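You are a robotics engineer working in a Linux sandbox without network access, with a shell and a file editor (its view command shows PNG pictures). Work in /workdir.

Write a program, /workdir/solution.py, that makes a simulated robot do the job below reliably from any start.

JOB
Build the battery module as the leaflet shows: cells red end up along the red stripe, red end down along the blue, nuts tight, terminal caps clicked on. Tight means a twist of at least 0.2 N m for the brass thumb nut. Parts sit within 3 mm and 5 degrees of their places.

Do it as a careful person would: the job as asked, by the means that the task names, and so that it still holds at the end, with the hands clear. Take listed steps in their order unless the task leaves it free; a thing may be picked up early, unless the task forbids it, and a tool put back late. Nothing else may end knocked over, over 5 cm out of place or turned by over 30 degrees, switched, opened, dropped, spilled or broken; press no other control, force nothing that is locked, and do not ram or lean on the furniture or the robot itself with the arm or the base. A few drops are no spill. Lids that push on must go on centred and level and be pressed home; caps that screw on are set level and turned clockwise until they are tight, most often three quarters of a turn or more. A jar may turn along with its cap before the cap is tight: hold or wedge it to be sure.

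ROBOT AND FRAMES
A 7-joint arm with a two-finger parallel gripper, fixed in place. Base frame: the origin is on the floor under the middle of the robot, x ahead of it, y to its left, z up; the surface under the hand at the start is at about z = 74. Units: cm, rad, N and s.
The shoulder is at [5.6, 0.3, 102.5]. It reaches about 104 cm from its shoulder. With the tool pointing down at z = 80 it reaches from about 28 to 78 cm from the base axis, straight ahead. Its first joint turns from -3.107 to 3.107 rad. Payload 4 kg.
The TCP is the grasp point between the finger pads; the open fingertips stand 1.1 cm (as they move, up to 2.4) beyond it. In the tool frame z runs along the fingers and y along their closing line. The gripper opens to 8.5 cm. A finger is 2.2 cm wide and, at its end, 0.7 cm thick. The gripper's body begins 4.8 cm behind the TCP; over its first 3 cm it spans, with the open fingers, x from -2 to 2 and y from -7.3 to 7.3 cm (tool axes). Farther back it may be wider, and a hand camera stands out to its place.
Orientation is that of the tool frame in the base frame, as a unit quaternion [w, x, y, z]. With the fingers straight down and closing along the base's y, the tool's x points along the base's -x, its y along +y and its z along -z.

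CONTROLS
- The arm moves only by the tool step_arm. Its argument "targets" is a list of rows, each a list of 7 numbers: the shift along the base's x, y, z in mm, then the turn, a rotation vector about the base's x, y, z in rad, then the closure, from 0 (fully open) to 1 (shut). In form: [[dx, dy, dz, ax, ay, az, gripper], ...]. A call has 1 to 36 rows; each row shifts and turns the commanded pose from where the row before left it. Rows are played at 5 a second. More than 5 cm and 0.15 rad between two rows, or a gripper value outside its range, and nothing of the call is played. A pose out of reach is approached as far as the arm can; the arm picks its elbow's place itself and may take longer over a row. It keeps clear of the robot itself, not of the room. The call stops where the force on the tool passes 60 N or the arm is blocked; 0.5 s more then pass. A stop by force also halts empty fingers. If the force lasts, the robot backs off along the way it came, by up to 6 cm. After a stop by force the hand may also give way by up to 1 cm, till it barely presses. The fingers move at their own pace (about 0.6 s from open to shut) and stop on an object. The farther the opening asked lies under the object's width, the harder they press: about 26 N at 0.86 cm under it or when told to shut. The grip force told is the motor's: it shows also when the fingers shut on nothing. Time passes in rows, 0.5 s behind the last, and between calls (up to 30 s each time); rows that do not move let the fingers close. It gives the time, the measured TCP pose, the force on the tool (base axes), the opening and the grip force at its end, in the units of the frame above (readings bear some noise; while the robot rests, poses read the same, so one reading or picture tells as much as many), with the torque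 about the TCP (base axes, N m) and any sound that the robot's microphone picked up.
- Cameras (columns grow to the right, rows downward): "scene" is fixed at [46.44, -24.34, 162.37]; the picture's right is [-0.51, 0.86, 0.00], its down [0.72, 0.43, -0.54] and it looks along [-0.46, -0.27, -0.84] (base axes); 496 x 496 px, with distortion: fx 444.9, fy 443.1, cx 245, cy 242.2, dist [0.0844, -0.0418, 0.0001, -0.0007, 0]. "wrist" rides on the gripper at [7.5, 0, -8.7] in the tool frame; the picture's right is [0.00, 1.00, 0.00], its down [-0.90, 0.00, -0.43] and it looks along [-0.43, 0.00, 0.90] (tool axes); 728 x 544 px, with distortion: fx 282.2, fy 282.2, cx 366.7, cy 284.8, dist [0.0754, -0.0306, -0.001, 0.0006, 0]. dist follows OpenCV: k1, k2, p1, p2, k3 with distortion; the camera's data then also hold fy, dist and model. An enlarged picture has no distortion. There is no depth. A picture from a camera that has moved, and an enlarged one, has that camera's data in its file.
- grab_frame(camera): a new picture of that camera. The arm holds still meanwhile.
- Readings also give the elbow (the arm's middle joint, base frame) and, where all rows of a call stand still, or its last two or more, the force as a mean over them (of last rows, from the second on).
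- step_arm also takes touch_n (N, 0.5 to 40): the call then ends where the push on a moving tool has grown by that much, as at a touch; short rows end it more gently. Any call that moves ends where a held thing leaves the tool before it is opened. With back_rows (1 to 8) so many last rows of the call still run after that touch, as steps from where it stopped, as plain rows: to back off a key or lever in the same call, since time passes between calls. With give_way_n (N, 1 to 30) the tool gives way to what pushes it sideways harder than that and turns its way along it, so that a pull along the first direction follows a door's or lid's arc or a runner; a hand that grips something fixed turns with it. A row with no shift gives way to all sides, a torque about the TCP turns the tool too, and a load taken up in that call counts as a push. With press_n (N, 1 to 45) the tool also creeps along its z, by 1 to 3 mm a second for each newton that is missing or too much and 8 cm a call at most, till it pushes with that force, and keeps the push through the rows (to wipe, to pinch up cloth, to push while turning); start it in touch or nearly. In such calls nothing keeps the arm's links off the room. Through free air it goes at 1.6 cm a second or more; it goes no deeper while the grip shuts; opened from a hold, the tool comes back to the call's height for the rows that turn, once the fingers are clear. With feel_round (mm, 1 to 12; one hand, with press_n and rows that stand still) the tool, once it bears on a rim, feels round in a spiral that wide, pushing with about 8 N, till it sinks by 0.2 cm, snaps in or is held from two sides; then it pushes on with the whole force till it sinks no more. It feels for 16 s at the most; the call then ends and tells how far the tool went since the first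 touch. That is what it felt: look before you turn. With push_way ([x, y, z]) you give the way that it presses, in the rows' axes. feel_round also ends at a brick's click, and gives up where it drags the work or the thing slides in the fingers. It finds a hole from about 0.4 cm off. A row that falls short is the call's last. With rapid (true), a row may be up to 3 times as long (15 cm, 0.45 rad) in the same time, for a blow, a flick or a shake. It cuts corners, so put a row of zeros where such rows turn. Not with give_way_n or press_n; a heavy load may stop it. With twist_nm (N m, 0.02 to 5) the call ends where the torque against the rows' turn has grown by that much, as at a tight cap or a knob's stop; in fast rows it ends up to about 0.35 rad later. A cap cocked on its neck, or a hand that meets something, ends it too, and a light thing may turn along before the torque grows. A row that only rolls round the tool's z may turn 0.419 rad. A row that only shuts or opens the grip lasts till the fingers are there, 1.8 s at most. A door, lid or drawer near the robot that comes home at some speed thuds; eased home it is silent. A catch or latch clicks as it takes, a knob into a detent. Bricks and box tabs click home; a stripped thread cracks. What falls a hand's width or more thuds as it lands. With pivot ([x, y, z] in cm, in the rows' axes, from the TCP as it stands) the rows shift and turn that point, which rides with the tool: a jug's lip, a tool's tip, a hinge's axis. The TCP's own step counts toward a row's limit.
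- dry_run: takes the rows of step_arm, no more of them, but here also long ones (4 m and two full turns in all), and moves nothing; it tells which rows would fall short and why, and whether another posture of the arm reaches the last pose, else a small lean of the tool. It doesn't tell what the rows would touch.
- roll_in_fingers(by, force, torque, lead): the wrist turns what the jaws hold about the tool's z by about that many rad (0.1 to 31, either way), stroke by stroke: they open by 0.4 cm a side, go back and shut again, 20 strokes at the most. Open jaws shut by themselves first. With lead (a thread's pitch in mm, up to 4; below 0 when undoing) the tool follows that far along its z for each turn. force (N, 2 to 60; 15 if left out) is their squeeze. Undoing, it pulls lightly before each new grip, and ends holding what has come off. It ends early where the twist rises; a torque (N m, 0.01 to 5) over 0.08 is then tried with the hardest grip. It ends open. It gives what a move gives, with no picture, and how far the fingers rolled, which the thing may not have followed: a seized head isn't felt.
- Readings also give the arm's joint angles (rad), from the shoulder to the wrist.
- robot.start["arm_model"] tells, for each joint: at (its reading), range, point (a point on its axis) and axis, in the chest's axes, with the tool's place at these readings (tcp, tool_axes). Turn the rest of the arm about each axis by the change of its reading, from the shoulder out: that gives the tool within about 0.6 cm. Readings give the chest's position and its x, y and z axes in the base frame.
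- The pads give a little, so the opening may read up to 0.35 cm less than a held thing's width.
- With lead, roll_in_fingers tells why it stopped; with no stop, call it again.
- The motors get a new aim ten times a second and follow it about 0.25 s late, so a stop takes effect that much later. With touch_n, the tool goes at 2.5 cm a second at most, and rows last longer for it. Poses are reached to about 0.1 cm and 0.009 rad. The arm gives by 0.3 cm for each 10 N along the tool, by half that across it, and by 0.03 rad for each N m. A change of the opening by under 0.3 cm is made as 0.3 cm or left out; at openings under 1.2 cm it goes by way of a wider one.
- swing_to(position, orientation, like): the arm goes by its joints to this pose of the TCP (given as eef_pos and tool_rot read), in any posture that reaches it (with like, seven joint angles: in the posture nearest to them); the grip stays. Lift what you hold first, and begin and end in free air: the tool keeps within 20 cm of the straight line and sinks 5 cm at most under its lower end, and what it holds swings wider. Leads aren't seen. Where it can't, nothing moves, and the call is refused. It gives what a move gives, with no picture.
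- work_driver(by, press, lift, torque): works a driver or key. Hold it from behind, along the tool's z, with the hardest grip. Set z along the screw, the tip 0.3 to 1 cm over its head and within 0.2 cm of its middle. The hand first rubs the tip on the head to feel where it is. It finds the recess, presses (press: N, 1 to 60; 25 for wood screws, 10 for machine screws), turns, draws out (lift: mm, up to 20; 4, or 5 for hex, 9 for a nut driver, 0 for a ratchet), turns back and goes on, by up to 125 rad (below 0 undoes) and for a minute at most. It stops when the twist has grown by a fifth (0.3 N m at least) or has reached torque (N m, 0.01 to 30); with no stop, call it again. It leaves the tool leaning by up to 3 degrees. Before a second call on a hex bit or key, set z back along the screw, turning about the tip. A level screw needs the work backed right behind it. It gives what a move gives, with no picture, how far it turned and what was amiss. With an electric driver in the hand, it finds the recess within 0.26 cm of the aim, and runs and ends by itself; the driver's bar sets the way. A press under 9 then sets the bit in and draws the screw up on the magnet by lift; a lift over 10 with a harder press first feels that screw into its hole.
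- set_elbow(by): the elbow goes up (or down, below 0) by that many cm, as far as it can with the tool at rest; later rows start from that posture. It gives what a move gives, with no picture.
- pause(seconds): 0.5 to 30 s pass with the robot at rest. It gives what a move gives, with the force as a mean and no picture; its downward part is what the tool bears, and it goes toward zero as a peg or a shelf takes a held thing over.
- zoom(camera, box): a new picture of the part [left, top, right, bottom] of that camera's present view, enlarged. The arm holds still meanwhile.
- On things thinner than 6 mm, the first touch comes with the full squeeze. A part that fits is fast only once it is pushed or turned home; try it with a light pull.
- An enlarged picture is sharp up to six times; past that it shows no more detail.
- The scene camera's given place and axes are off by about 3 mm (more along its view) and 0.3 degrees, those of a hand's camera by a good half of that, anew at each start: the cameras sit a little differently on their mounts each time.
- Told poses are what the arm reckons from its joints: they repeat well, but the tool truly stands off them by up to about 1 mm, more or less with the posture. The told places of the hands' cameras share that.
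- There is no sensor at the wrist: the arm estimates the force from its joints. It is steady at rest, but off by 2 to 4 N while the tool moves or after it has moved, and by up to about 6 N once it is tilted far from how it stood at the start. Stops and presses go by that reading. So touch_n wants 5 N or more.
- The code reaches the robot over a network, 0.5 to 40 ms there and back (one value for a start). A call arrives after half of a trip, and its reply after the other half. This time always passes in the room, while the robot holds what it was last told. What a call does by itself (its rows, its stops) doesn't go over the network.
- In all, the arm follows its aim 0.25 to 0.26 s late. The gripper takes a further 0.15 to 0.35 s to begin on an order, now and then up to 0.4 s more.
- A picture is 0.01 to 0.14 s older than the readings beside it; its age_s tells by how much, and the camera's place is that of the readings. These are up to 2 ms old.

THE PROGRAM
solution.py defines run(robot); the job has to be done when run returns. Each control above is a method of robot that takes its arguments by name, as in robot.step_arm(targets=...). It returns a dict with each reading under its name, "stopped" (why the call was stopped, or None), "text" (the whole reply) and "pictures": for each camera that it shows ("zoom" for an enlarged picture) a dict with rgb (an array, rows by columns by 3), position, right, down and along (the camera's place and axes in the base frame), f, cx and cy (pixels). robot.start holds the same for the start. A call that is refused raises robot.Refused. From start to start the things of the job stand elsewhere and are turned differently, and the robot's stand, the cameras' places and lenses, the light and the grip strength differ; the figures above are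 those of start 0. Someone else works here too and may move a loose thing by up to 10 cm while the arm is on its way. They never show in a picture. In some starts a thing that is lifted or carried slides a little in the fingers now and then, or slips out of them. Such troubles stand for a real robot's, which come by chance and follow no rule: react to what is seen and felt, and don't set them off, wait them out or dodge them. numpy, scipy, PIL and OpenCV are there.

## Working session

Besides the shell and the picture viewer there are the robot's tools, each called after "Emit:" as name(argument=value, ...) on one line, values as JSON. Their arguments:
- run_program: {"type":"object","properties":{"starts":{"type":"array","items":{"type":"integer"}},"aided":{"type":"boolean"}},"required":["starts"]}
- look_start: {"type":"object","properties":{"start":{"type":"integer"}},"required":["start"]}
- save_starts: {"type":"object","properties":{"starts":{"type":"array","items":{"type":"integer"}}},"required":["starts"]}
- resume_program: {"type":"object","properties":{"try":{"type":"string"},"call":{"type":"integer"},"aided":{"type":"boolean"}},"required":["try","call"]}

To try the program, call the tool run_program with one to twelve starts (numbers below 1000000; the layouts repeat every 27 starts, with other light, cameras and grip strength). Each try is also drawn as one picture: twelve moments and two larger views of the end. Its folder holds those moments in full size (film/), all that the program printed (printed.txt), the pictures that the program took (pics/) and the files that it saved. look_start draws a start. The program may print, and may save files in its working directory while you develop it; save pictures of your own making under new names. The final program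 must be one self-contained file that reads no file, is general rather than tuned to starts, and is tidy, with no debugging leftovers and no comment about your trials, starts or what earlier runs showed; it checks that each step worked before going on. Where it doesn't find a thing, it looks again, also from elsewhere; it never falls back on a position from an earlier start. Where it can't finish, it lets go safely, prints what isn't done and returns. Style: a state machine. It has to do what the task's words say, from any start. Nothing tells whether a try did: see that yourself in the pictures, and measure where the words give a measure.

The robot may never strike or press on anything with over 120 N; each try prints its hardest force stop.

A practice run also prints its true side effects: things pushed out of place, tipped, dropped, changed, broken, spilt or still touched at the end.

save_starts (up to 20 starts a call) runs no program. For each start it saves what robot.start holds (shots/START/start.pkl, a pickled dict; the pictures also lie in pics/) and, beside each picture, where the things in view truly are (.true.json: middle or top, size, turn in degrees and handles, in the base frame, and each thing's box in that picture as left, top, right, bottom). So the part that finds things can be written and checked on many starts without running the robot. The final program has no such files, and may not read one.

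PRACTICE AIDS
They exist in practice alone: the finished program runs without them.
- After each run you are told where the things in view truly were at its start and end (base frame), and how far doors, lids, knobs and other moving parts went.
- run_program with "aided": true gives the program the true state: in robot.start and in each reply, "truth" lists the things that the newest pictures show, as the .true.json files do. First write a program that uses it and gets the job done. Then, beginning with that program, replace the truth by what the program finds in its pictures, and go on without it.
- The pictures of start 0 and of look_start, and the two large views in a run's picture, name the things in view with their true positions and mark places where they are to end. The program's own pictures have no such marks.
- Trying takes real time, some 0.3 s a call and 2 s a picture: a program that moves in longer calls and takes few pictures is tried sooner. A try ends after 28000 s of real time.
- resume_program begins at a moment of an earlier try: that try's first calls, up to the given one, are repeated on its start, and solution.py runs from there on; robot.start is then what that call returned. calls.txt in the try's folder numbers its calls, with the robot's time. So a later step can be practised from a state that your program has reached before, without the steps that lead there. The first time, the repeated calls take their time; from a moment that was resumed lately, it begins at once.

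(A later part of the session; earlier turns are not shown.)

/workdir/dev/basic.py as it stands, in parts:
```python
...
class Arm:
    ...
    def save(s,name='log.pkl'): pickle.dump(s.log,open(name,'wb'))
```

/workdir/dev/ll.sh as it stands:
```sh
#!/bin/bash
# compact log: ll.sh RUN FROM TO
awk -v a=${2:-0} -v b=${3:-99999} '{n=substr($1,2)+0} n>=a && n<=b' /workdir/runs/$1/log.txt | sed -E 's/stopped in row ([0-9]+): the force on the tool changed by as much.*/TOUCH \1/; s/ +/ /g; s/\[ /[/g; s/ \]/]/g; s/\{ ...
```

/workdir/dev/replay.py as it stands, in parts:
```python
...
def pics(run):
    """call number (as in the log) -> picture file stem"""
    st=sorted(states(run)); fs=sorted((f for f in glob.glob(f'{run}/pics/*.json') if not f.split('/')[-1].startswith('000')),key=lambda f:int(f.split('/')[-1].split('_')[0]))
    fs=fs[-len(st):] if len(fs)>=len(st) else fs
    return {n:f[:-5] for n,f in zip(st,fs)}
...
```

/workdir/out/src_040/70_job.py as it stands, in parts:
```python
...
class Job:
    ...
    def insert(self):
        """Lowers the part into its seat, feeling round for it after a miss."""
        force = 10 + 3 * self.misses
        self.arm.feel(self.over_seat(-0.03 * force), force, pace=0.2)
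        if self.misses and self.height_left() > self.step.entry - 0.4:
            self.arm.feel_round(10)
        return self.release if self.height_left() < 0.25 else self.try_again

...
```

```bash
cd /workdir && W=230 dev/ll.sh 040_start459 415 505 | grep " fit " | cut -c1-200; ls runs/040_start459/ ; ls runs/040_start459/pics | sed -n 1,5p; ls runs/040_start459/pics | wc -l; cat dev/replay.py | head -60
```

```text
[415 1327s] fit 415 red cap sup 0.84 sh 1.00 d [-0.026 0.166 0.325] r [-0.081 -0.003 0.015] at [-11.592 -51.977 75.325]
[415 1327s] fit 415 red cap sup 0.51 sh 1.00 d [-0.151 0.493 -0.007] r [0.007 0.003 0.003] at [-11.518 -52.206 75.497]
[415 1327s] fit 415 red cap sup 0.51 sh 1.00 d [-0.084 0.221 -0.02] r [0.007 0.001 -0.002] at [-11.539 -52.166 75.461]
[415 1327s] fit 415 red cap sup 0.82 sh 1.00 d [-0.026 0.075 -0.039] r [0.006 0.004 -0.001] at [-11.519 -52.208 75.524]
[420 1337s] fit 420 red cap sup 0.66 sh 0.82 d [-0.085 0.128 -0.503] r [-0. -0.002 -0.] at [-9.955 -47.78 80.02]
[420 1337s] fit 420 red cap sup 0.75 sh 0.84 d [-0.152 0.081 -0.011] r [0. -0.054 -0.002] at [-10.004 -47.714 79.563]
[423 1342s] fit 423 red cap sup 0.76 sh 0.85 d [-0.023 -0.061 0.374] r [0. -0.001 -0.003] at [-9.344 -47.201 79.566]
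[423 1342s] fit 423 red cap sup 0.72 sh 0.84 d [-0.026 -0.065 0.349] r [0. -0.057 -0.002] at [-9.341 -47.197 79.629]
[437 1375s] fit 437 red cap sup 0.81 sh 1.00 d [-0.045 -0.197 0.01] r [0.107 0.003 0.015] at [-6.726 -51.211 74.694]
[437 1375s] fit 437 red cap sup 0.71 sh 1.00 d [0.154 -0.081 -0.] r [-0.022 -0.023 -0.016] at [-6.758 -51.181 74.748]
[437 1375s] fit 437 red cap sup 0.71 sh 1.00 d [-0.017 0.016 0.001] r [-0.022 -0.023 -0.005] at [-6.756 -51.186 74.713]
[437 1375s] fit 437 red cap sup 0.78 sh 1.00 d [0.01 -0.01 -0.013] r [-0.004 -0.004 -0.002] at [-6.748 -51.198 74.877]
[442 1384s] fit 442 red cap sup 0.70 sh 0.88 d [-0.006 0.05 -0.107] r [-0. 0.001 0.] at [-11.006 -45.067 78.909]
[442 1384s] fit 442 red cap sup 0.86 sh 1.00 d [-0.491 0.011 0.007] r [-0.003 0.112 0.] at [-11.337 -44.902 78.801]
[445 1391s] fit 445 red cap sup 0.67 sh 0.87 d [0.004 0.049 -0.537] r [-0. -0. 0.002] at [-10.281 -45.513 79.725]
[445 1391s] fit 445 red cap sup 0.62 sh 0.87 d [0.001 0.048 -0.458] r [-0. -0.038 0.001] at [-10.284 -45.51 79.606]
[459 1424s] fit 459 red cap sup 0.79 sh 1.00 d [0.023 -0.024 -0.137] r [0.104 0.004 0.008] at [-10.339 -45.373 74.85]
[459 1424s] fit 459 red cap sup 0.71 sh 1.00 d [-0.011 -0.024 0.01] r [-0.015 -0.02 -0.025] at [-10.328 -45.381 74.735]
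[459 1424s] fit 459 red cap sup 0.72 sh 1.00 d [-0.003 0. 0.01] r [-0.015 -0.019 -0.011] at [-10.324 -45.383 74.705]
[459 1424s] fit 459 red cap sup 0.78 sh 1.00 d [-0.001 0.001 0.007] r [-0.003 -0.004 -0.003] at [-10.34 -45.371 74.856]
[463 1432s] fit 463 red cap sup 0.72 sh 1.00 d [-0.004 -0.002 -0.088] r [0. -0.001 0.] at [-10.99 -45.091 78.852]
[463 1432s] fit 463 red cap sup 0.91 sh 1.00 d [-0.636 0.017 0.113] r [-0.001 0.152 0.] at [-11.389 -44.83 78.663]
[466 1439s] fit 466 red cap sup 0.70 sh 0.94 d [0.043 -0.004 -0.333] r [0. -0. 0.001] at [-10.248 -45.551 79.577]
[466 1439s] fit 466 red cap sup 0.77 sh 0.96 d [0.052 0.007 -0.296] r [-0. -0.026 0.001] at [-10.247 -45.565 79.514]
[481 1482s] fit 481 red cap sup 0.74 sh 1.00 d [0.034 0.019 0.445] r [-0.183 -0.018 -0.041] at [-11.637 -44.619 74.356]
[481 1482s] fit 481 red cap sup 0.62 sh 1.00 d [-0.068 0.042 -0.038] r [-0.014 -0.018 0.112] at [-11.605 -44.695 74.7]
[481 1482s] fit 481 red cap sup 0.61 sh 1.00 d [-0.047 -0.012 -0.038] r [-0.013 -0.018 0.063] at [-11.606 -44.69 74.687]
[481 1482s] fit 481 red cap sup 0.68 sh 1.00 d [-0.028 0.022 -0.017] r [0.008 0.01 -0.002] at [-11.556 -44.68 74.715]
[486 1492s] fit 486 red cap sup 0.75 sh 0.83 d [0.002 -0.112 -0.113] r [0. 0.001 0.] at [-11.046 -45.103 79.007]
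[486 1492s] fit 486 red cap sup 0.73 sh 0.85 d [0.401 -0.115 -0.223] r [0.002 0.077 -0.] at [-11.437 -44.83 79.12]
[500 1528s] fit 500 red cap sup 0.91 sh 1.00 d [-0.012 -0.018 0.258] r [0.007 0.003 0.006] at [-11.261 -44.848 75.392]
[500 1528s] fit 500 red cap sup 0.92 sh 1.00 d [-0.167 0.052 -0.073] r [-0.002 -0.004 0.004] at [-11.105 -44.894 75.458]
[500 1528s] fit 500 red cap sup 0.92 sh 1.00 d [-0.156 0.041 -0.06] r [-0.002 -0.004 0.003] at [-11.138 -44.885 75.444]
[500 1528s] fit 500 red cap sup 0.92 sh 1.00 d [-0.195 0.049 -0.079] r [0.003 0.005 0.004] at [-11.098 -44.896 75.462]
[504 1537s] fit 504 red cap sup 0.57 sh 0.89 d [0.01 0.041 -0.164] r [0. 0. 0.] at [-11.878 -44.958 79.687]
[504 1537s] fit 504 red cap sup 0.79 sh 0.91 d [-0.52 0.143 -1.306] r [0. 0.277 0.001] at [-12.4 -45.006 80.723]
calls.txt
film
film.png
log.txt
pics
printed.txt
snap0028.pkl
snap0048.pkl
snap0067.pkl
snap0086.pkl
snap0104.pkl
snap0119.pkl
snap0134.pkl
snap0153.pkl
snap0173.pkl
snap0191.pkl
snap0209.pkl
snap0227.pkl
snap0245.pkl
snap0266.pkl
snap0284.pkl
snap0303.pkl
snap0326.pkl
snap0341.pkl
snap0361.pkl
snap0380.pkl
snap0395.pkl
snap0407.pkl
snap0410.pkl
snap0429.pkl
snap0432.pkl
snap0451.pkl
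snap0454.pkl
snap0472.pkl
snap0475.pkl
snap0492.pkl
snap0495.pkl
snap0513.pkl
snap0517.pkl
snap0532.pkl
snap0535.pkl
snap0551.pkl
snap0555.pkl
snap0578.pkl
solution.py
state.pkl
v0005.jpg
v0007.jpg
v0009.jpg
v0011.jpg
v0019.jpg
v0021.jpg
v0022.jpg
v0024.jpg
v0025.jpg
v0027.jpg
v0028.jpg
v0030.jpg
v0033.jpg
v0037.jpg
v0040.jpg
v0042.jpg
v0048.jpg
v0050.jpg
v0053.jpg
v0057.jpg
v0060.jpg
v0067.jpg
v0069.jpg
v0072.jpg
v0077.jpg
v0080.jpg
v0086.jpg
v0088.jpg
v0091.jpg
v0095.jpg
v0098.jpg
v0104.jpg
v0106.jpg
v0109.jpg
v0113.jpg
v0119.jpg
v0121.jpg
v0124.jpg
v0128.jpg
v0134.jpg
v0136.jpg
v0139.jpg
v0143.jpg
v0146.jpg
v0153.jpg
v0155.jpg
v0158.jpg
v0162.jpg
v0165.jpg
v0173.jpg
v0175.jpg
v0178.jpg
v0182.jpg
v0185.jpg
v0191.jpg
v0193.jpg
v0196.jpg
v0200.jpg
v0203.jpg
v0209.jpg
v0211.jpg
v0214.jpg
v0218.jpg
v0221.jpg
v0227.jpg
v0229.jpg
v0232.jpg
v0236.jpg
v0239.jpg
v0245.jpg
v0247.jpg
v0250.jpg
v0255.jpg
v0258.jpg
v0266.jpg
v0268.jpg
v0271.jpg
v0275.jpg
v0278.jpg
v0284.jpg
v0286.jpg
v0289.jpg
v0294.jpg
v0297.jpg
v0303.jpg
v0305.jpg
v0308.jpg
v0313.jpg
v0316.jpg
v0326.jpg
v0328.jpg
v0331.jpg
v0335.jpg
v0341.jpg
v0344.jpg
v0348.jpg
v0351.jpg
v0361.jpg
v0363.jpg
v0366.jpg
v0380.jpg
v0382.jpg
v0385.jpg
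v0395.jpg
v0397.jpg
v0400.jpg
v0407.jpg
v0409.jpg
v0410.jpg
v0412.jpg
v0415.jpg
v0420.jpg
v0423.jpg
v0429.jpg
v0431.jpg
v0432.jpg
v0434.jpg
v0437.jpg
v0442.jpg
v0445.jpg
v0451.jpg
v0453.jpg
v0454.jpg
v0456.jpg
v0459.jpg
v0463.jpg
v0466.jpg
v0472.jpg
v0474.jpg
v0475.jpg
v0478.jpg
v0481.jpg
v0486.jpg
v0492.jpg
v0494.jpg
v0495.jpg
v0497.jpg
v0500.jpg
v0504.jpg
v0507.jpg
v0513.jpg
v0516.jpg
v0517.jpg
v0519.jpg
v0522.jpg
v0526.jpg
v0532.jpg
v0534.jpg
v0535.jpg
v0537.jpg
v0540.jpg
v0545.jpg
v0551.jpg
v0554.jpg
v0555.jpg
v0557.jpg
v0560.jpg
v0565.jpg
v0568.jpg
v0571.jpg
v0578.jpg
v0580.jpg
v0583.jpg
v0587.jpg
v0590.jpg
v0598.jpg
000_scene.json
000_scene.png
000_wrist.json
000_wrist.png
005_wrist.json
336
import pickle,json,glob,numpy as np
from PIL import Image
def states(run):
    f=open(f'{run}/state.pkl','rb'); out={}
    while True:
        try: s=pickle.load(f)
        except EOFError: return out
        out[s['n']]=s
def pics(run):
    """call number (as in the log) -> picture file stem"""
    st=sorted(states(run)); fs=sorted((f for f in glob.glob(f'{run}/pics/*.json') if not f.split('/')[-1].startswith('000')),key=lambda f:int(f.split('/')[-1].split('_')[0]))
    fs=fs[-len(st):] if len(fs)>=len(st) else fs
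    return {n:f[:-5] for n,f in zip(st,fs)}
def view(S,run,n,_c={},ground=True):
    if run not in _c: _c[run]=(states(run),pics(run))
    st,ps=_c[run]; s=st[n]; p=json.load(open(ps[n]+'.json')); p['rgb']=np.array(Image.open(ps[n]+'.png').convert('RGB'))
    v=S.View(p,s['corr'],S.hand_in_sight(s['w']).moved(s['tool']),s.get('balance'))
    w=S.World(); w.astray={k:[h if isinstance(h,tuple) else (h,.4) for h in v] for k,v in s.get('astray',{}).items()}; w.things=[S.Thing(a,T,wa if isinstance(wa,tuple) else (wa,),m,sh,0,*f) for (a,T,m,wa,sh),f in zip(s['things'],s.get('flags',[(False,True)]*99))]; w.mounted=[S.Thing(a,T) for a,T in s['mounted']]
    if ground:
        key=(run,'g')
        if key not in _c:
            g=S.Ground()
            for m in sorted(st)[:8]:
                vv,ww,_=view(S,run,m,ground=False)
                if vv.focal<400: g.update(vv,ww.solids())
            _c[key]=g
        import copy; w.ground=copy.deepcopy(_c[key])
        prev=[m for m in st if m<n][-1:]
        for m in prev:
            vv,ww,_=view(S,run,m,ground=False)
            if vv.focal<400: w.ground.update(vv,sum((t.solids for t in ww.things if t.sure),S.Solids()))
    if s['held']: w.held=S.Thing(s['held'],s['tool']@s['in_hand'])
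    return v,w,s
def job(S,snap):
    s=pickle.load(open(snap,'rb')); j=S.Job.__new__(S.Job); j.world=w=S.World(); j.arm=type('A',(),dict(pose=S.pose(axes=S.pointing_down(0)))); j.planner=S.Planner(w,j.arm)
    for t in s['things']+s['mounted']:
        if 'warmth' in t: t['warmths']=(t.pop('warmth'),)
    w.things=[S.Thing(**t) for t in s['things']]; w.mounted=[S.Thing(**t) for t in s['mounted']]; w.astray=s.get('astray',{})
    j.ready=True; j.steps=[x for x in S.leaflet_steps(w.one('base').pose) if x.label in s['left']]
    g=w.ground; un=lambda k: np.unpackbits(s[k])[:g.bare.size].reshape(g.bare.shape)>0
    if 'top' in s:
        g.bare=un('bare'); top=un('top'); g.inland=g.depths(top); g.beyond=g.depths(~top&(np.linalg.norm(g.grid[...,:2]-S.SHOULDER[:2],axis=2)>S.OWN_SPACE))
    else:
        run=snap.rsplit('/',1)[0]
        for n in sorted(states(run))[:3]: g.update(view(S,run,n)[0],w.solids())
    return j
```

```bash
cd /workdir && sed -n 300,423p src/40_world.py; grep -n "def cap_shape" -A22 src/20_shapes.py; sed -n 335,363p src/20_shapes.py
```

```text
    @staticmethod
    def table_region(view):
        """Mask of the table top within the arm's working range."""
        table = ((view.colours['table'] > 0.6) & view.clear).astype(np.uint8)
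        table = cv2.morphologyEx(table, cv2.MORPH_OPEN, np.ones((9, 9), np.uint8))
        region = np.zeros_like(table)
        if table.any():
            cv2.fillConvexPoly(region, cv2.convexHull(cv2.findNonZero(table)), 1)
        v, u = np.nonzero(region)
        region[v, u] = np.linalg.norm(view.on_plane(np.c_[u, v], TABLE)[:, :2] - SHOULDER[:2], axis=1) < 104
        return (region > 0) & view.clear

    def seek(self, view, name, region):
        """Things in their usual resting poses that match where the picture shows something unknown."""
        kind, tray, solids = KINDS[name], self.one('tray'), self.solids()
        known = view.clear & ~view.cover(solids, 0.1)
        starts = [start for rest in kind.rests
                  for start in proposals(view, kind, rest, region & known, known, 2 * self.missing(name) + 1)]
        if name == 'cell' and tray:
            holes = [tray.pose @ at(x, y, 0.4) for x, y in TRAY_HOLES]
            starts = [start for start in starts if tray.solids.gap(carry(start, UP * 3.25) - UP * 2) > 0]
            starts += [hole @ rest for hole in holes for rest in (UPRIGHT, RED_END_DOWN)
                       if all(distance(cell.middle[:2], hole[:2, 3]) > 1.5 for cell in self.all('cell'))]
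        things = [Thing(name, start, sure=name not in self.astray) for start in starts]
        return [thing for thing in things
                if self.accept(view, thing, self.measure(view, thing, 0.8 if name == 'frame' else 0.25, solids), known)]

    def seek_strays(self, view, name, region, hints, close=False):
        """Parts of a kind that match in any attitude, also on top of other things. A hint is a pose and its slack."""
        solids, known = self.solids(), self.telling(view, Thing(name, np.eye(4)))
        starts = stray_proposals(view, KINDS[name], HUES[name][0], solids, region, known, 24 if close else 6, close)
        found = []
        for start, slack in [*itertools.product(starts, [0.5]), *hints]:
            thing = Thing(name, start, askew=True, sure=False)
            thing.pose = self.measure(view, thing, slack, solids).pose
            fit = self.measure(view, thing, 0.3, solids, either_way=False)
            if self.accept(view, thing, fit, known):
                if fit.plain or colour_score(view, thing.kind.shape, thing.pose, known)[1] > 0.3:
                    found.append(thing)
        return found

    @staticmethod
    def same_place(view, a, b):
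        if a.name == b.name == 'cell' and not (a.askew or b.askew):
            return distance(a.middle, b.middle) < 1.6
        covers = view.cover(a.solids), view.cover(b.solids)
        return (covers[0] & covers[1]).sum() > 0.4 * min(covers[0].sum(), covers[1].sum())

    def admit(self, view, old, new):
        """Takes in the best matches, as far as there are such parts and each has a place of its own."""
        kept = []
        for thing in sorted(old + new, key=lambda thing: -thing.merit):
            rivals = [other for other in kept if thing in new or other in new]
            if self.missing(thing.name) and not any(self.same_place(view, thing, other) for other in rivals):
                kept.append(thing)
                self.things.append(thing)

    def update(self, view):
        """Checks what is known against a picture and takes in what is new.

        Things that the picture leaves in doubt compete with what is found in it.
        """
        doubted = []
        for thing in list(self.things):
            there = self.confirm(view, thing)
            if there is False:
                self.things.remove(thing)
            elif there is None and not (thing.askew and thing.sure):
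                doubted.append(thing)
        region = self.table_region(view)
        for names in SEARCH_ORDER:
            old = [thing for thing in doubted if thing.name in names]
            self.drop(old)
            new = [thing for name in filter(self.expected, names) for thing in self.seek(view, name, region)]
            for thing in old:
                near = [other for other in new
                        if other.name == thing.name and distance(other.middle, thing.middle) < 14]
                thing.merit -= 0.3 if any(other.merit > thing.showing + 0.1 for other in near) else 0.01
                for other in near:
                    if distance(other.middle, thing.middle) < 1.5 and other.pose[:3, 2] @ thing.pose[:3, 2] > 0.9:
                        other.warmths, other.sure = other.warmths + thing.warmths, thing.sure
            old += [thing for thing in self.things if thing.name in names]
            self.drop(old)
            self.admit(view, old, new)
        self.ground.update(view, self.solids())
        for name, hints in list(self.astray.items()):
            old = [thing for thing in self.all(name) if not thing.sure]
            if old or self.missing(name):
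                self.drop(old)
                self.admit(view, old, self.seek_strays(view, name, region, hints))
            elif not any(thing.askew for thing in self.all(name)):
                del self.astray[name]

    def right_way_round(self, view, thing):
        """Turns a part over or end for end, where more of its edges are found and fewer are not."""
        solids = self.solids(but=[thing])
        fits = [(fit, turned) for turned, T in enumerate(reversals(thing.kind, thing.pose))
                for fit in [fit_edges(view, thing.kind.shape, T, np.zeros(6), solids),
                            *self.fits_askew(view, thing.kind, T, 0.3, solids)]
                if not turned or (solids + TABLE_TOP).gap(carry(fit.pose, thing.kind.shape.skin)).min() > -0.8]
        par = 0.72 * max(fit.support for fit, _ in fits)
        evidence = [(fit.support - par) * fit.weight * self.judge(view, thing, fit.pose)[0] for fit, _ in fits]
        fit, turned = fits[np.argmax(evidence)]
        if turned:
            thing.pose, thing.askew = fit.pose, True
            thing.pose = self.measure(view, thing, 0.3, solids, either_way=False).pose

    def pinpoint(self, view, thing):
        """Settles in an enlarged picture how an unsure part lies, or that it is not there."""
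        self.things.remove(thing)
        lying = [rested(thing.kind, T, view.eye, self.solids()) for T in look_alikes(thing.kind, thing.pose)]
        hints = [(T, 0.4) for T in [thing.pose] + lying if T is not None] + self.astray.get(thing.name, [])
        found = self.seek(view, thing.name, view.clear) + self.seek_strays(view, thing.name, view.clear, hints, True)
        best = max(found, key=lambda other: other.merit, default=None)
        if not best or best.showing < 0.45:
            self.mirages.append(thing.middle)
            return
        if best.name == 'cooler':       # it is the same either way up
            best.pose = max(reversals(best.kind, best.pose), key=lambda T: T[:3, 2] @ (2 * UP - outward(best.middle)))
        elif best.name != 'cell':
            self.right_way_round(view, best)
        best.sure, best.warmths, best.merit = True, best.warmths + thing.warmths, max(best.merit, GOOD_MERIT + 0.1)
        self.things.append(best)
256:def cap_shape(colour):
257-    shape = Shape()
258-    shape.rod(0, 0, 0, 1.5, 0.75, 0.6)
259-    shape.solids += Solids.box((-0.6, -0.6, 1.35), (0.6, 0.6, 1.5), True)
260-    shape.ring(0, 0, 1.35, 0.75, 0.7)
261-    shape.ring(0, 0, 0, 0.33, 1.5)
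262-    shape.paint(colour, circle(0, 0, 1.5, 0.4, 8), circle(0, 0, 0.5, 0.75, 10), circle(0, 0, 1.0, 0.75, 10),
263-                circle(0, 0, 0, 0.55, 8))
264-    shape.surround(circle(0, 0, 0, 1.2, 12), circle(0, 0, 1.4, 1.2, 12))
265-    return shape
266-
267-
268-def tray_shape():
269-    shape = Shape()
270-    shape.slab(14.8, 8.8, 0, 2.4, 0.6)
271-    for x, y in TRAY_HOLES:
272-        shape.ring(x, y, 2.4, 0.97, 0.5)
273-    top = lattice((-6.9, -3.6, 0, 3.6, 6.9), (-3.9, -1.3, 0, 1.3, 3.9), 2.4)
274-    shape.paint('metal or cell', top)
275-    shape.paint('metal', top)
276-    shape.surround(border(16.0, 10.0, (0, 2.4), 2.0)[0], colour='ground or cell')
277-    return shape
278-


UPRIGHT = np.eye(4)
KINDS = {
    'leaflet': Kind(leaflet_shape(), 1, ('paper', (0.0,)), (UPRIGHT,), 2 * np.pi, 22.0),
    'base': Kind(base_shape(), 1, ('dark', (3.6,)), (UPRIGHT,), 2 * np.pi, 11.0),
    'frame': Kind(frame_shape(), 1, ('orange', (1.5,)), (at(z=0.6),), np.pi, 9.3),
    'clamp': Kind(clamp_shape(), 1, ('yellow', (2.0,)), (at(z=1.2),), np.pi, 9.2),
    'tray': Kind(tray_shape(), 1, ('metal or cell', (2.4,)), (UPRIGHT,), np.pi, 8.6),
    'cell': Kind(cell_shape(), 8, ('cell', (0.9, 3.5, 6.5)), (UPRIGHT, RED_END_DOWN, on_side(0.9)), 0.0, 0.9),
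    'cooler': Kind(cooler_shape(), 1, ('metal', (2.6,)), (UPRIGHT,), np.pi, 5.3),
    'bar': Kind(bar_shape(), 2, ('bar', (0.3,)), (UPRIGHT,), 2 * np.pi, 5.9),
    'nut': Kind(nut_shape(), 2, ('yellow', (1.4,)), (UPRIGHT,), 0.0, 1.3),
    'red cap': Kind(cap_shape('red'), 1, ('red', (1.3,)), (UPRIGHT,), 0.0, 0.75),
    'black cap': Kind(cap_shape('dark'), 1, ('dark', (1.3,)), (UPRIGHT,), 0.0, 0.75),
    'rack': Kind(rack_shape(), 1, ('blue', (0.8,)), (UPRIGHT,), np.pi, 10.5),
}

# The colour by which a part is sought when it has gone astray, then the patches that look like it.
HUES = {
    'cooler': ('metal or blue', 'metal', 'blue', 'bar'),
    'cell': ('green',),
    'frame': ('orange', 'bar'),
    'bar': ('bar', 'metal', 'orange'),
    'clamp': ('yellow',),
    'nut': ('brass',),
    'red cap': ('red',),
    'black cap': ('dark',),
}
```

```bash
cd /workdir && python - <<'E'
import sys; sys.path.insert(0,'dev')
import replay, cv2, numpy as np
from PIL import Image
run='runs/040_start459'
ps=replay.pics(run)
ims=[]
for n in (410,420,432,437,442,445,454,459,463,475,486,495,500,504,517,526):
    im=np.array(Image.open(ps[n]+'.png').convert('RGB'))
    if 'zoom' in ps[n]:
        im=cv2.resize(im,(400,300),interpolation=cv2.INTER_AREA)
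    else:
        im=cv2.resize(im[290:410,286:446],(400,300),interpolation=cv2.INTER_CUBIC)
    cv2.putText(im,str(n),(5,20),0,0.7,(255,255,0),2); ims.append(im)
Image.fromarray(np.vstack([np.hstack(ims[i:i+4]) for i in range(0,16,4)])).save('out/m.png')
E
```

```text
(no output)
```

View /workdir/out/m.png

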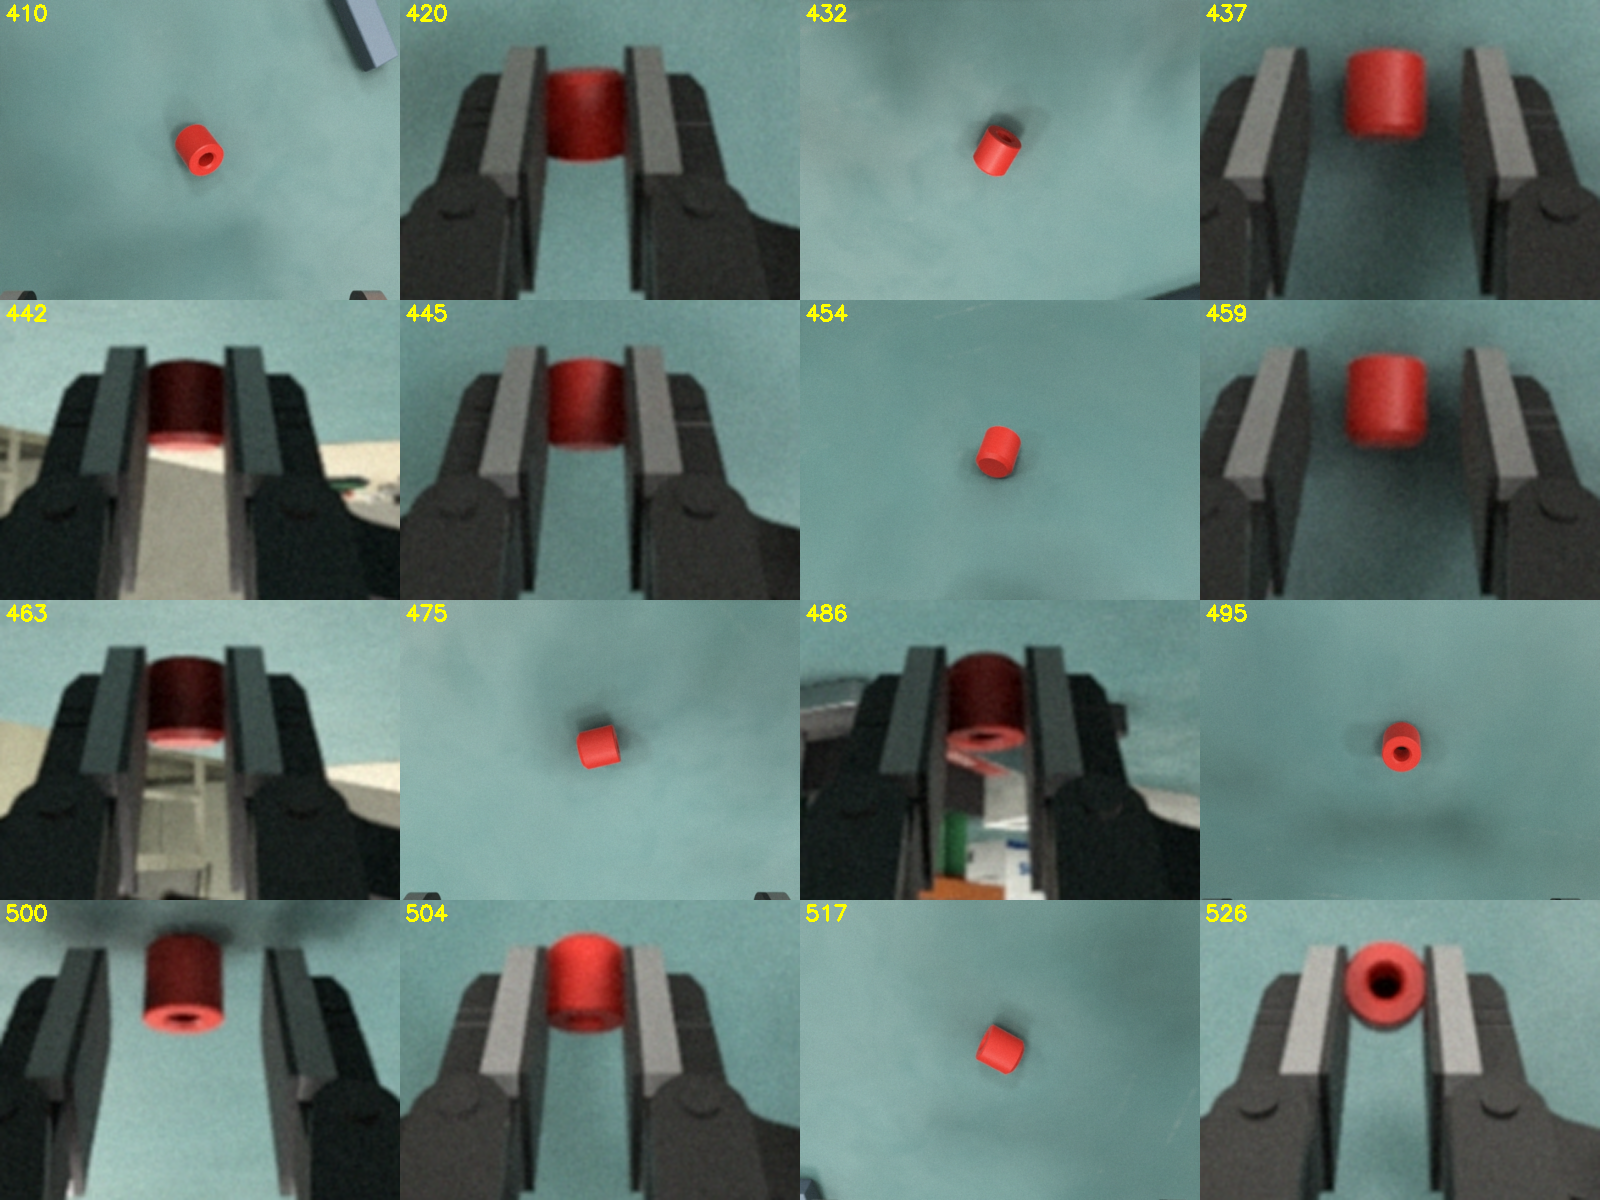

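```bash
cd /workdir; cat dev/build.py; ls dev
```

```text
"""build.py [final] | [resume SNAPFILE]"""
import glob,sys,re,os
src=''.join(open(f).read() for f in sorted(glob.glob('/workdir/src/*.py')))
if sys.argv[1:2]!=['final']:
    job=src[src.index('class Job'):]
    states=sorted(set(re.findall(r'return self\.(\w+)\b(?![(.\[])',job)+re.findall(r'(?:else|=) self\.(\w+)\b(?![(.\[])',job))&set(re.findall(r'\n    def (\w+)\(self\)',job))-set(re.findall(r'@property\n    def (\w+)',job)))
    res=repr(open(sys.argv[2],'rb').read()) if sys.argv[1:2]==['resume'] else None
    src+=f'\n\nSTATES = {states}\nRESUME = {res}\nDROPS = {os.environ.get("DROPS", "{}")}\nSEED = {os.environ.get("SEED", 0)}\n'+open('/workdir/dev/tail.py').read()
compile(src,'s','exec'); open('/workdir/solution.py','w').write(src); print(len(src.split('\n')),'lines')
basic.py
build.py
colplot.py
colstat.py
geofit.py
lib.py
ll.sh
mock.py
replay.py
t_base.py
t_cal.py
t_cast.py
t_cast2.py
t_cast3.py
t_cell.py
t_cellr.py
t_chain.py
t_check.py
t_col.py
t_drag.py
t_ledge.py
t_miss.py
t_nut.py
t_phantom.py
t_pin.py
t_pins.py
t_plan.py
t_polar.py
t_rake.py
t_site.py
t_snap.py
t_start.py
t_stray.py
t_survey.py
t_take.py
t_var.py
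t_warm.py
t_warm2.py
t_wb.py
tail.py
```

```bash
cd /workdir && W=220 dev/ll.sh 040_start461 22 45 | cut -c1-220; echo; W=220 dev/ll.sh 040_start462 203 222 | cut -c1-220
```

```text
[22 45s] fit 22 base sup 0.82 sh 0.97 d [0.388 -0.01 -0.] r [-0. -0. 0.001] at [42.653 -53.638 74.]
[24 45s] 14r [0.385 -0.024 0.015] p [42.6, -53.67, 89.44] F [0.2, -0.8, -0.4] w 8.47 j37 -0.5 1.1 
[25 48s] fit 25 base sup 0.84 sh 1.00 d [0.117 0.391 -0.] r [0. -0. -0.001] at [42.769 -53.247 74.]
[26 48s] fit 20 base sup 0.81 sh 1.00 d [-0.492 -0.346 -0.022] r [-0.004 -0.002 -0.] at [42.277 -53.593 73.978]
[26 48s] fit 23 base sup 0.83 sh 0.97 d [-0.136 -0.378 -0.036] r [-0.001 -0.005 0.] at [42.633 -53.625 73.964]
[26 48s] fit 26 base sup 0.86 sh 1.00 d [-0.012 -0.001 -0.054] r [0.003 -0.002 -0.001] at [42.757 -53.248 73.946]
[26 48s] fit 20 base sup 0.81 sh 1.00 d [0.004 0.003 0.012] r [-0.001 -0.002 0.] at [42.471 -53.357 74.012]
[26 48s] fit 23 base sup 0.83 sh 0.97 d [-0.006 -0.014 0.001] r [-0.001 -0.002 0.] at [42.46 -53.373 74.001]
[26 48s] fit 26 base sup 0.87 sh 1.00 d [0.002 0.011 -0.019] r [-0.001 -0.001 -0.001] at [42.469 -53.348 73.981]
[26 48s] STATE choose cooling plate
[26 48s] STATE choose_grip cooling plate
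[26 48s] STATE approach cooling plate
[27 48s] 9r [20.07 13.693 -4.67] p [62.73, -39.89, 84.78] F [-0.6, -1.9, -0.7] w 8.47 j37 -0.3 0.3 
[28 52s] update 28 1.3s gone ['leaflet[64.8 -70.4]'] new ['leaflet[66.9 -67.]'] missing {}
[28 52s] STATE approach cooling plate
[28 52s] STATE take cooling plate
[28 52s] plan cooler mounts cost 0.99 w 1.6 open 3.0 z [0. -0. -1.] way [0. 0. 1.] c [0. 0. 1.6]
[29 52s] 4r [-0.53 0.207 -3.249] p [62.2, -39.68, 81.54] F [0.7, -0.8, 1.3] w 3.03 j37 -0.4 0.2 
[30 55s] 9r [-0.008 -0.019 -4.499] T9 p [62.16, -39.74, 78.71] F [-0.8, -1.4, 1.3] w 3.03 j37 -0.4 0.2 TOUCH 9
[31 57s] 2r [0. 0. 4.5] p [62.22, -39.67, 83.27] F [0.5, -1.6, -0.2] w 3.03 j37 -0.4 0.3 
[31 58s] PRINT Setback in take: the fingers met something on the way down
[31 58s] STATE recover cooling plate
[32 58s] 2r [0. 0. 4.647] p [62.11, -39.72, 87.85] F [0.2, -1.7, -1.4] w 3.03 j37 -0.4 0.3 
[33 59s] 2r [0. 0. 0.] p [62.13, -39.71, 87.83] F [0.4, -1.0, -0.3] w 8.53 j37 -0.4 0.3 
[34 61s] update 34 2.8s gone ['cooler[62.2 -39.7]'] new ['cooler[68.5 -38.3]'] missing {} cooler[68.5 -38.3 75.3]?z[0. 0. 1.]m2.02
[34 61s] STATE choose cooling plate
[34 61s] STATE examine cooling plate
[35 61s] 6r [0.852 4.77 -0.365] p [63.03, -34.93, 87.48] F [1.3, -2.1, -0.8] w 8.53 j37 -0.3 -0.2 
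[36 66s] update 36 2.5s cooler[68.5 -38.4 75.3]?z[0. 0. 1.]m2.01
[37 66s] pinpoint 37 5.4s cooler ['[68.43 -38.35 75.3] askew False z[-0. -0. 1.] x[-0.96 0.27 -0.] merit 2.24 sup 0.82']
[37 66s] STATE choose cooling plate
[37 66s] STATE choose_grip cooling plate
[37 66s] STATE approach cooling plate
[38 66s] 5r [5.269 -3.365 -2.684] p [68.34, -38.3, 84.75] F [0.8, -0.8, -0.6] w 8.53 j37 -0.4 0.2 
[39 76s] update 39 1.0s
[39 76s] STATE approach cooling plate
[39 76s] STATE take cooling plate
[39 76s] plan cooler mounts cost 1.49 w 1.6 open 3.0 z [0.1 -0.03 -1.] way [0. 0. 1.] c [0. 0. 1.6]
[40 76s] 4r [-0.031 -0.005 -3.136] p [68.25, -38.34, 81.64] F [-1.1, -2.0, 0.4] w 2.99 j37 -0.3 0.2 
[41 79s] 10r [0.014 0.015 -4.5] T9 p [68.29, -38.33, 77.09] F [-1.1, -1.2, -0.7] w 2.99 j37 -0.3 0.2 
[42 81s] fit 42 cooler sup 0.72 sh 1.00 d [-0.021 0.025 0.] r [-0. -0. -0.] at [68.404 -38.327 74.]
[43 81s] 2r [0. 0. 0.] p [68.3, -38.32, 77.12] F [0.4, -1.3, -0.8] w 1.63 j37 -0.3 0.2 
[44 83s] 3r [0. 0. 3.5] p [68.3, -38.34, 80.69] F [0.6, -1.3, -2.0] w 1.63 j37 -0.3 0.2 
[44 84s] STATE bring cooling plate
[45 84s] 15r [-25.865 -15.105 7.256] p [42.4, -53.44, 87.9] F [0.9, -2.2, -1.2] w 1.63 j37 -0.5 0.9 

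[203 348s] 3r [-0.063 -0.042 -0.513] p [71.25, -32.68, 86.02] F [0.7, 0.5, 2.1] w 3.17 j37 -0.3 0.4 
[204 351s] 9r [-0.001 -0.013 -4.483] T9 p [71.22, -32.75, 81.54] F [1.3, 0.7, 1.6] w 3.17 j37 -0.3 0.4 
[205 353s] fit 205 cell sup 0.80 sh 0.75 d [-0.103 -0.033 0.] r [-0. 0. -0.] at [71.501 -32.739 74.]
[206 353s] 2r [0. 0. 0.] p [71.21, -32.73, 81.53] F [1.0, 0.6, 1.1] w 1.79 j37 -0.3 0.4 
[207 355s] 5r [0. 0. 7.2] p [71.24, -32.73, 88.74] F [0.3, -0.9, 0.2] w 1.79 j37 -0.3 0.4 
[207 356s] STATE bring cell 4 on the red side
[208 356s] 11r [-18.81 -12.651 3.583] p [52.46, -45.39, 92.37] F [0.8, -1.7, 1.4] w 1.79 j37 -0.5 1.5 
[209 359s] fit 209 cell sup 0.86 sh 1.00 d [0.019 0.025 -0.108] r [0.007 0.015 -0.] at [52.699 -45.095 84.947]
[209 359s] fit 209 cell sup 0.90 sh 1.00 d [0.136 0.028 -0.355] r [0.007 0.007 -0.] at [52.752 -45.052 85.194]
[209 359s] update 209 0.8s gone ['leaflet[69.7 -60.9]'] new ['leaflet[70.4 -60.1]'] missing {}
[209 359s] STATE align cell 4 on the red side
[210 359s] 1r [0.1 -0.108 0.02] p [52.5, -45.52, 92.46] F [1.3, -1.3, 1.4] w 1.79 j37 -0.5 1.5 
[211 361s] 14r [0.024 0.016 -6.838] T9 p [52.58, -45.51, 85.49] F [0.5, -0.3, -0.4] w 1.79 j37 -0.5 1.4 
[212 364s] fit 212 cell sup 0.83 sh 0.93 d [0.053 0.044 -0.205] r [0. -0.005 -0.] at [52.866 -45.353 78.269]
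[212 364s] fit 212 cell sup 0.90 sh 0.92 d [0.1 0.045 -0.307] r [0. -0.008 -0.] at [52.887 -45.337 78.371]
[212 364s] PRINT Setback in align: the part has shifted in the fingers
[212 364s] STATE recover cell 4 on the red side
[213 364s] 3r [0. 0. 7.148] p [52.56, -45.47, 92.64] F [-0.3, 1.1, 3.0] w 1.79 j37 -0.5 1.4 
[213 365s] STATE set_down cell 4 on the red side
[213 365s] plan cell to [44. -29. 74.] side [-0. -0. -1.] cost 0.05 w 1.8 open 3.2 z [0.2 -0. -0.98] way [0. 0. 1.] c [0. 0. 5.8]
[214 365s] 13r [-8.882 16.601 -6.963] p [43.7, -28.86, 85.63] F [-1.5, -0.1, 1.6] w 1.79 j37 -0.2 0.5 
[215 368s] fit 215 cell sup 0.83 sh 1.00 d [0.012 -0.045 0.059] r [-0. -0.001 -0.] at [43.991 -28.943 78.349]
[215 368s] fit 215 cell sup 0.88 sh 1.00 d [0.133 -0.041 -0.171] r [0. -0.013 -0.] at [44.045 -28.949 78.58]
[215 368s] update 215 0.9s
[216 368s] 7r [-0.035 -0.052 -3.496] T9 p [43.66, -28.95, 82.16] F [1.0, -0.1, 1.9] w 1.79 j37 -0.2 0.5 
[217 371s] 6r [0. 0. -1.1] T6 p [43.65, -28.99, 81.18] F [-0.8, -0.8, 3.6] w 1.79 j37 -0.2 0.5 
[218 373s] 2r [0. 0. 0.] p [43.65, -28.96, 81.09] F [-0.7, -1.1, 1.7] w 2.82 j37 -0.2 0.5 
[219 374s] 2r [0. 0. 3.973] p [43.63, -28.9, 85.15] F [-0.8, -1.1, -0.2] w 2.82 j37 -0.3 0.5 
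[220 375s] 2r [0. 0. 0.] p [43.64, -28.91, 85.12] F [-0.9, -1.2, -0.1] w 8.51 j37 -0.3 0.5 
[221 377s] update 221 0.9s
[221 377s] STATE choose cell 4 on the red side
[221 377s] STATE choose_grip cell 4 on the red side
[221 377s] STATE approach cell 4 on the red side
[221 377s] STATE take cell 4 on the red side
[221 377s] plan cell mounts cost 1.72 w 1.8 open 3.2 z [0. 0. -1.] way [0. 0. 1.] c [0. 0. 5.8]
[222 377s] 4r [0.399 -0.144 0.] p [44.04, -29.06, 85.1] F [-1.6, -1.1, 0.3] w 3.23 j37 -0.2 0.4 
```

```bash
cd /workdir && sed -n 205,299p src/40_world.py; python tools/mont.py out/m.png 2 1.0 runs/040_start461/v0028.jpg runs/040_start461/v0034.jpg
```

```text
            sigma = [slack, slack, slack, 0.25 * slack, 0.15 * slack, spin]
        else:
            sigma = [slack, slack, 0, 0, 0, 0.2 * slack if abs(thing.pose[2, 2]) < 0.5 else spin]
        fits = [fit_edges(view, self.shape_of(thing), start, np.array(sigma), blockers) for start in starts]
        return max(fits, key=lambda fit: fit.support)

    @staticmethod
    def fits_askew(view, kind, start, slack, blockers):
        """Fits of a part lying flat and leaning. One picture tells its distance badly; what it rests on does."""
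        spin = 0.5 * min(slack, 0.5) / kind.shape.solids.halves.max() ** 0.5
        free = fit_edges(view, kind.shape, start, np.array([0.5 * slack, 0.5 * slack, 1.4 * slack, spin, spin, spin]),
                         blockers, axes=view.axes_toward(start[:3, 3]))
        if free.support < 0.3:
            yield free
            return
        for T, lean in ((levelled(kind, start), 0.01), (levelled(kind, free.pose), 0.01), (free.pose, spin / 2)):
            T = rested(kind, T, view.eye, blockers)
            if T is not None:
                yield fit_edges(view, kind.shape, T, np.array([0.15, 0.15, 0.03, lean, lean, spin]), blockers)

    def note_warmth(self, view, bar, T):
        points = carry(T, bar.kind.shape.patches[0][1])
        pixels = view.project(points)
        seen = view.lookup(view.clear, pixels) & ~self.solids(but=[bar]).crossed(points, view.eye, 0.3)
        if seen.sum() > 8:
            bar.warmths += (float(np.percentile(view.lookup(view.colours['warmth'], pixels)[seen], 70)),)

    def telling(self, view, thing):
        """Mask of the pixels in which no other known thing has the colour of this one."""
        others = [piece for piece in self.pieces() if piece is not thing]
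        patches = [(carry(other.pose, points), colour in HUES[thing.name]) for other in others
                   for colour, points, beside in other.kind.shape.patches if not beside and 'not ' not in colour]
        alike = np.zeros(view.clear.shape, np.uint8)
        margin = lattice((-0.6, 0.6), (-0.6, 0.6), (-0.8, 0.1))
        for points, matches in sorted(patches, key=lambda patch: round(patch[0][:, 2].mean(), 1)):
            view.fill(alike, (points[:, None] + margin * matches).reshape(-1, 3), matches)
        twins = sum((other.solids for other in others if other.name in (thing.name, 'leaflet')), Solids())
        return view.clear & (alike == 0) & ~view.cover(twins, 0.1)

    def judge(self, view, thing, T, known=None):
        """Colour score of a thing at a pose, and the share of it that is in sight."""
        others = self.solids(but=[thing])
        if known is None:
            known = self.telling(view, thing) if thing.askew else view.clear & ~view.cover(others, 0.1)
        hue = HUES[thing.name][0] if thing.askew else None
        (score,), (share,) = colour_score(view, thing.kind.shape, T, known, hue, others)
        return score, share

    def confirm(self, view, thing):
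        """Measures a thing anew. True: it is there; False: it is gone; None: the picture leaves a doubt."""
        score, share = self.judge(view, thing, thing.pose)
        thing.showing = 0.0
        if share < 0.35:
            return None
        fit = self.measure(view, thing, 0.35, self.surroundings(thing), either_way=not thing.askew)
        fitted, _ = self.judge(view, thing, fit.pose)
        sharpness = view.sharpness(thing.middle) * fit.share
        if convincing(fitted, fit):
            if thing.name == 'bar':
                self.note_warmth(view, thing, fit.pose)
            thing.showing = fitted + fit.support + 0.4 * share
            thing.merit = max(thing.merit, thing.showing)
            moved = distance(fit.pose[:3, 3], thing.pose[:3, 3]) > 0.4 and fitted > score + 0.05
            if moved or sharpness > 0.7 * thing.sharpness:
                thing.pose, thing.sharpness = fit.pose, sharpness
            return True if fit.support > {'cell': 0.3, 'base': 0.6}.get(thing.name, 0.72) else None
        colour, telling = max(score, fitted), sharpness > min(10.0, 0.7 * thing.sharpness)
        gone = colour < 0.3 or (telling and fit.support < 0.7 and (colour < 0.5 or fit.support < 0.25))
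        return False if share > 0.5 and gone else None

    def plausible(self, thing):
        if thing.name == 'leaflet':
            return reach_of(thing.pose[:3, 3]) > 65 and thing.pose[:3, 1] @ outward(thing.pose[:3, 3]) > 0.8
        if reach_of(thing.middle) > WORK_RANGE:
            return False
        if thing.name in self.astray:
            off_table = thing.askew and self.ground.margin(thing.skin).min() < 1
            if off_table or sum(distance(thing.middle, place) < 1.5 for place in self.mirages) > 1:
                return False
        twins = [other for other in self.pieces() if other.name == thing.name]
        return not thing.askew or all(distance(thing.middle, twin.middle) > 1.3 for twin in twins)

    def accept(self, view, thing, fit, known=None):
        """Rates a newly fitted thing. Tells whether it matches well enough."""
        thing.pose = fit.pose
        if fit.support < 0.3 or not self.plausible(thing):
            return False
        score, share = self.judge(view, thing, fit.pose, known)
        thing.merit = score + fit.support + 0.4 * share - thing.askew * (0.1 + oddness(thing.kind, fit.pose))
        thing.sharpness, thing.showing = view.sharpness(thing.middle) * fit.share, fit.support
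        if thing.name == 'bar':
            self.note_warmth(view, thing, fit.pose)
        return convincing(score, fit) and share > (0.25 if thing.name in ('leaflet', 'rack') else 0.45)

    # ---- the whole picture
```

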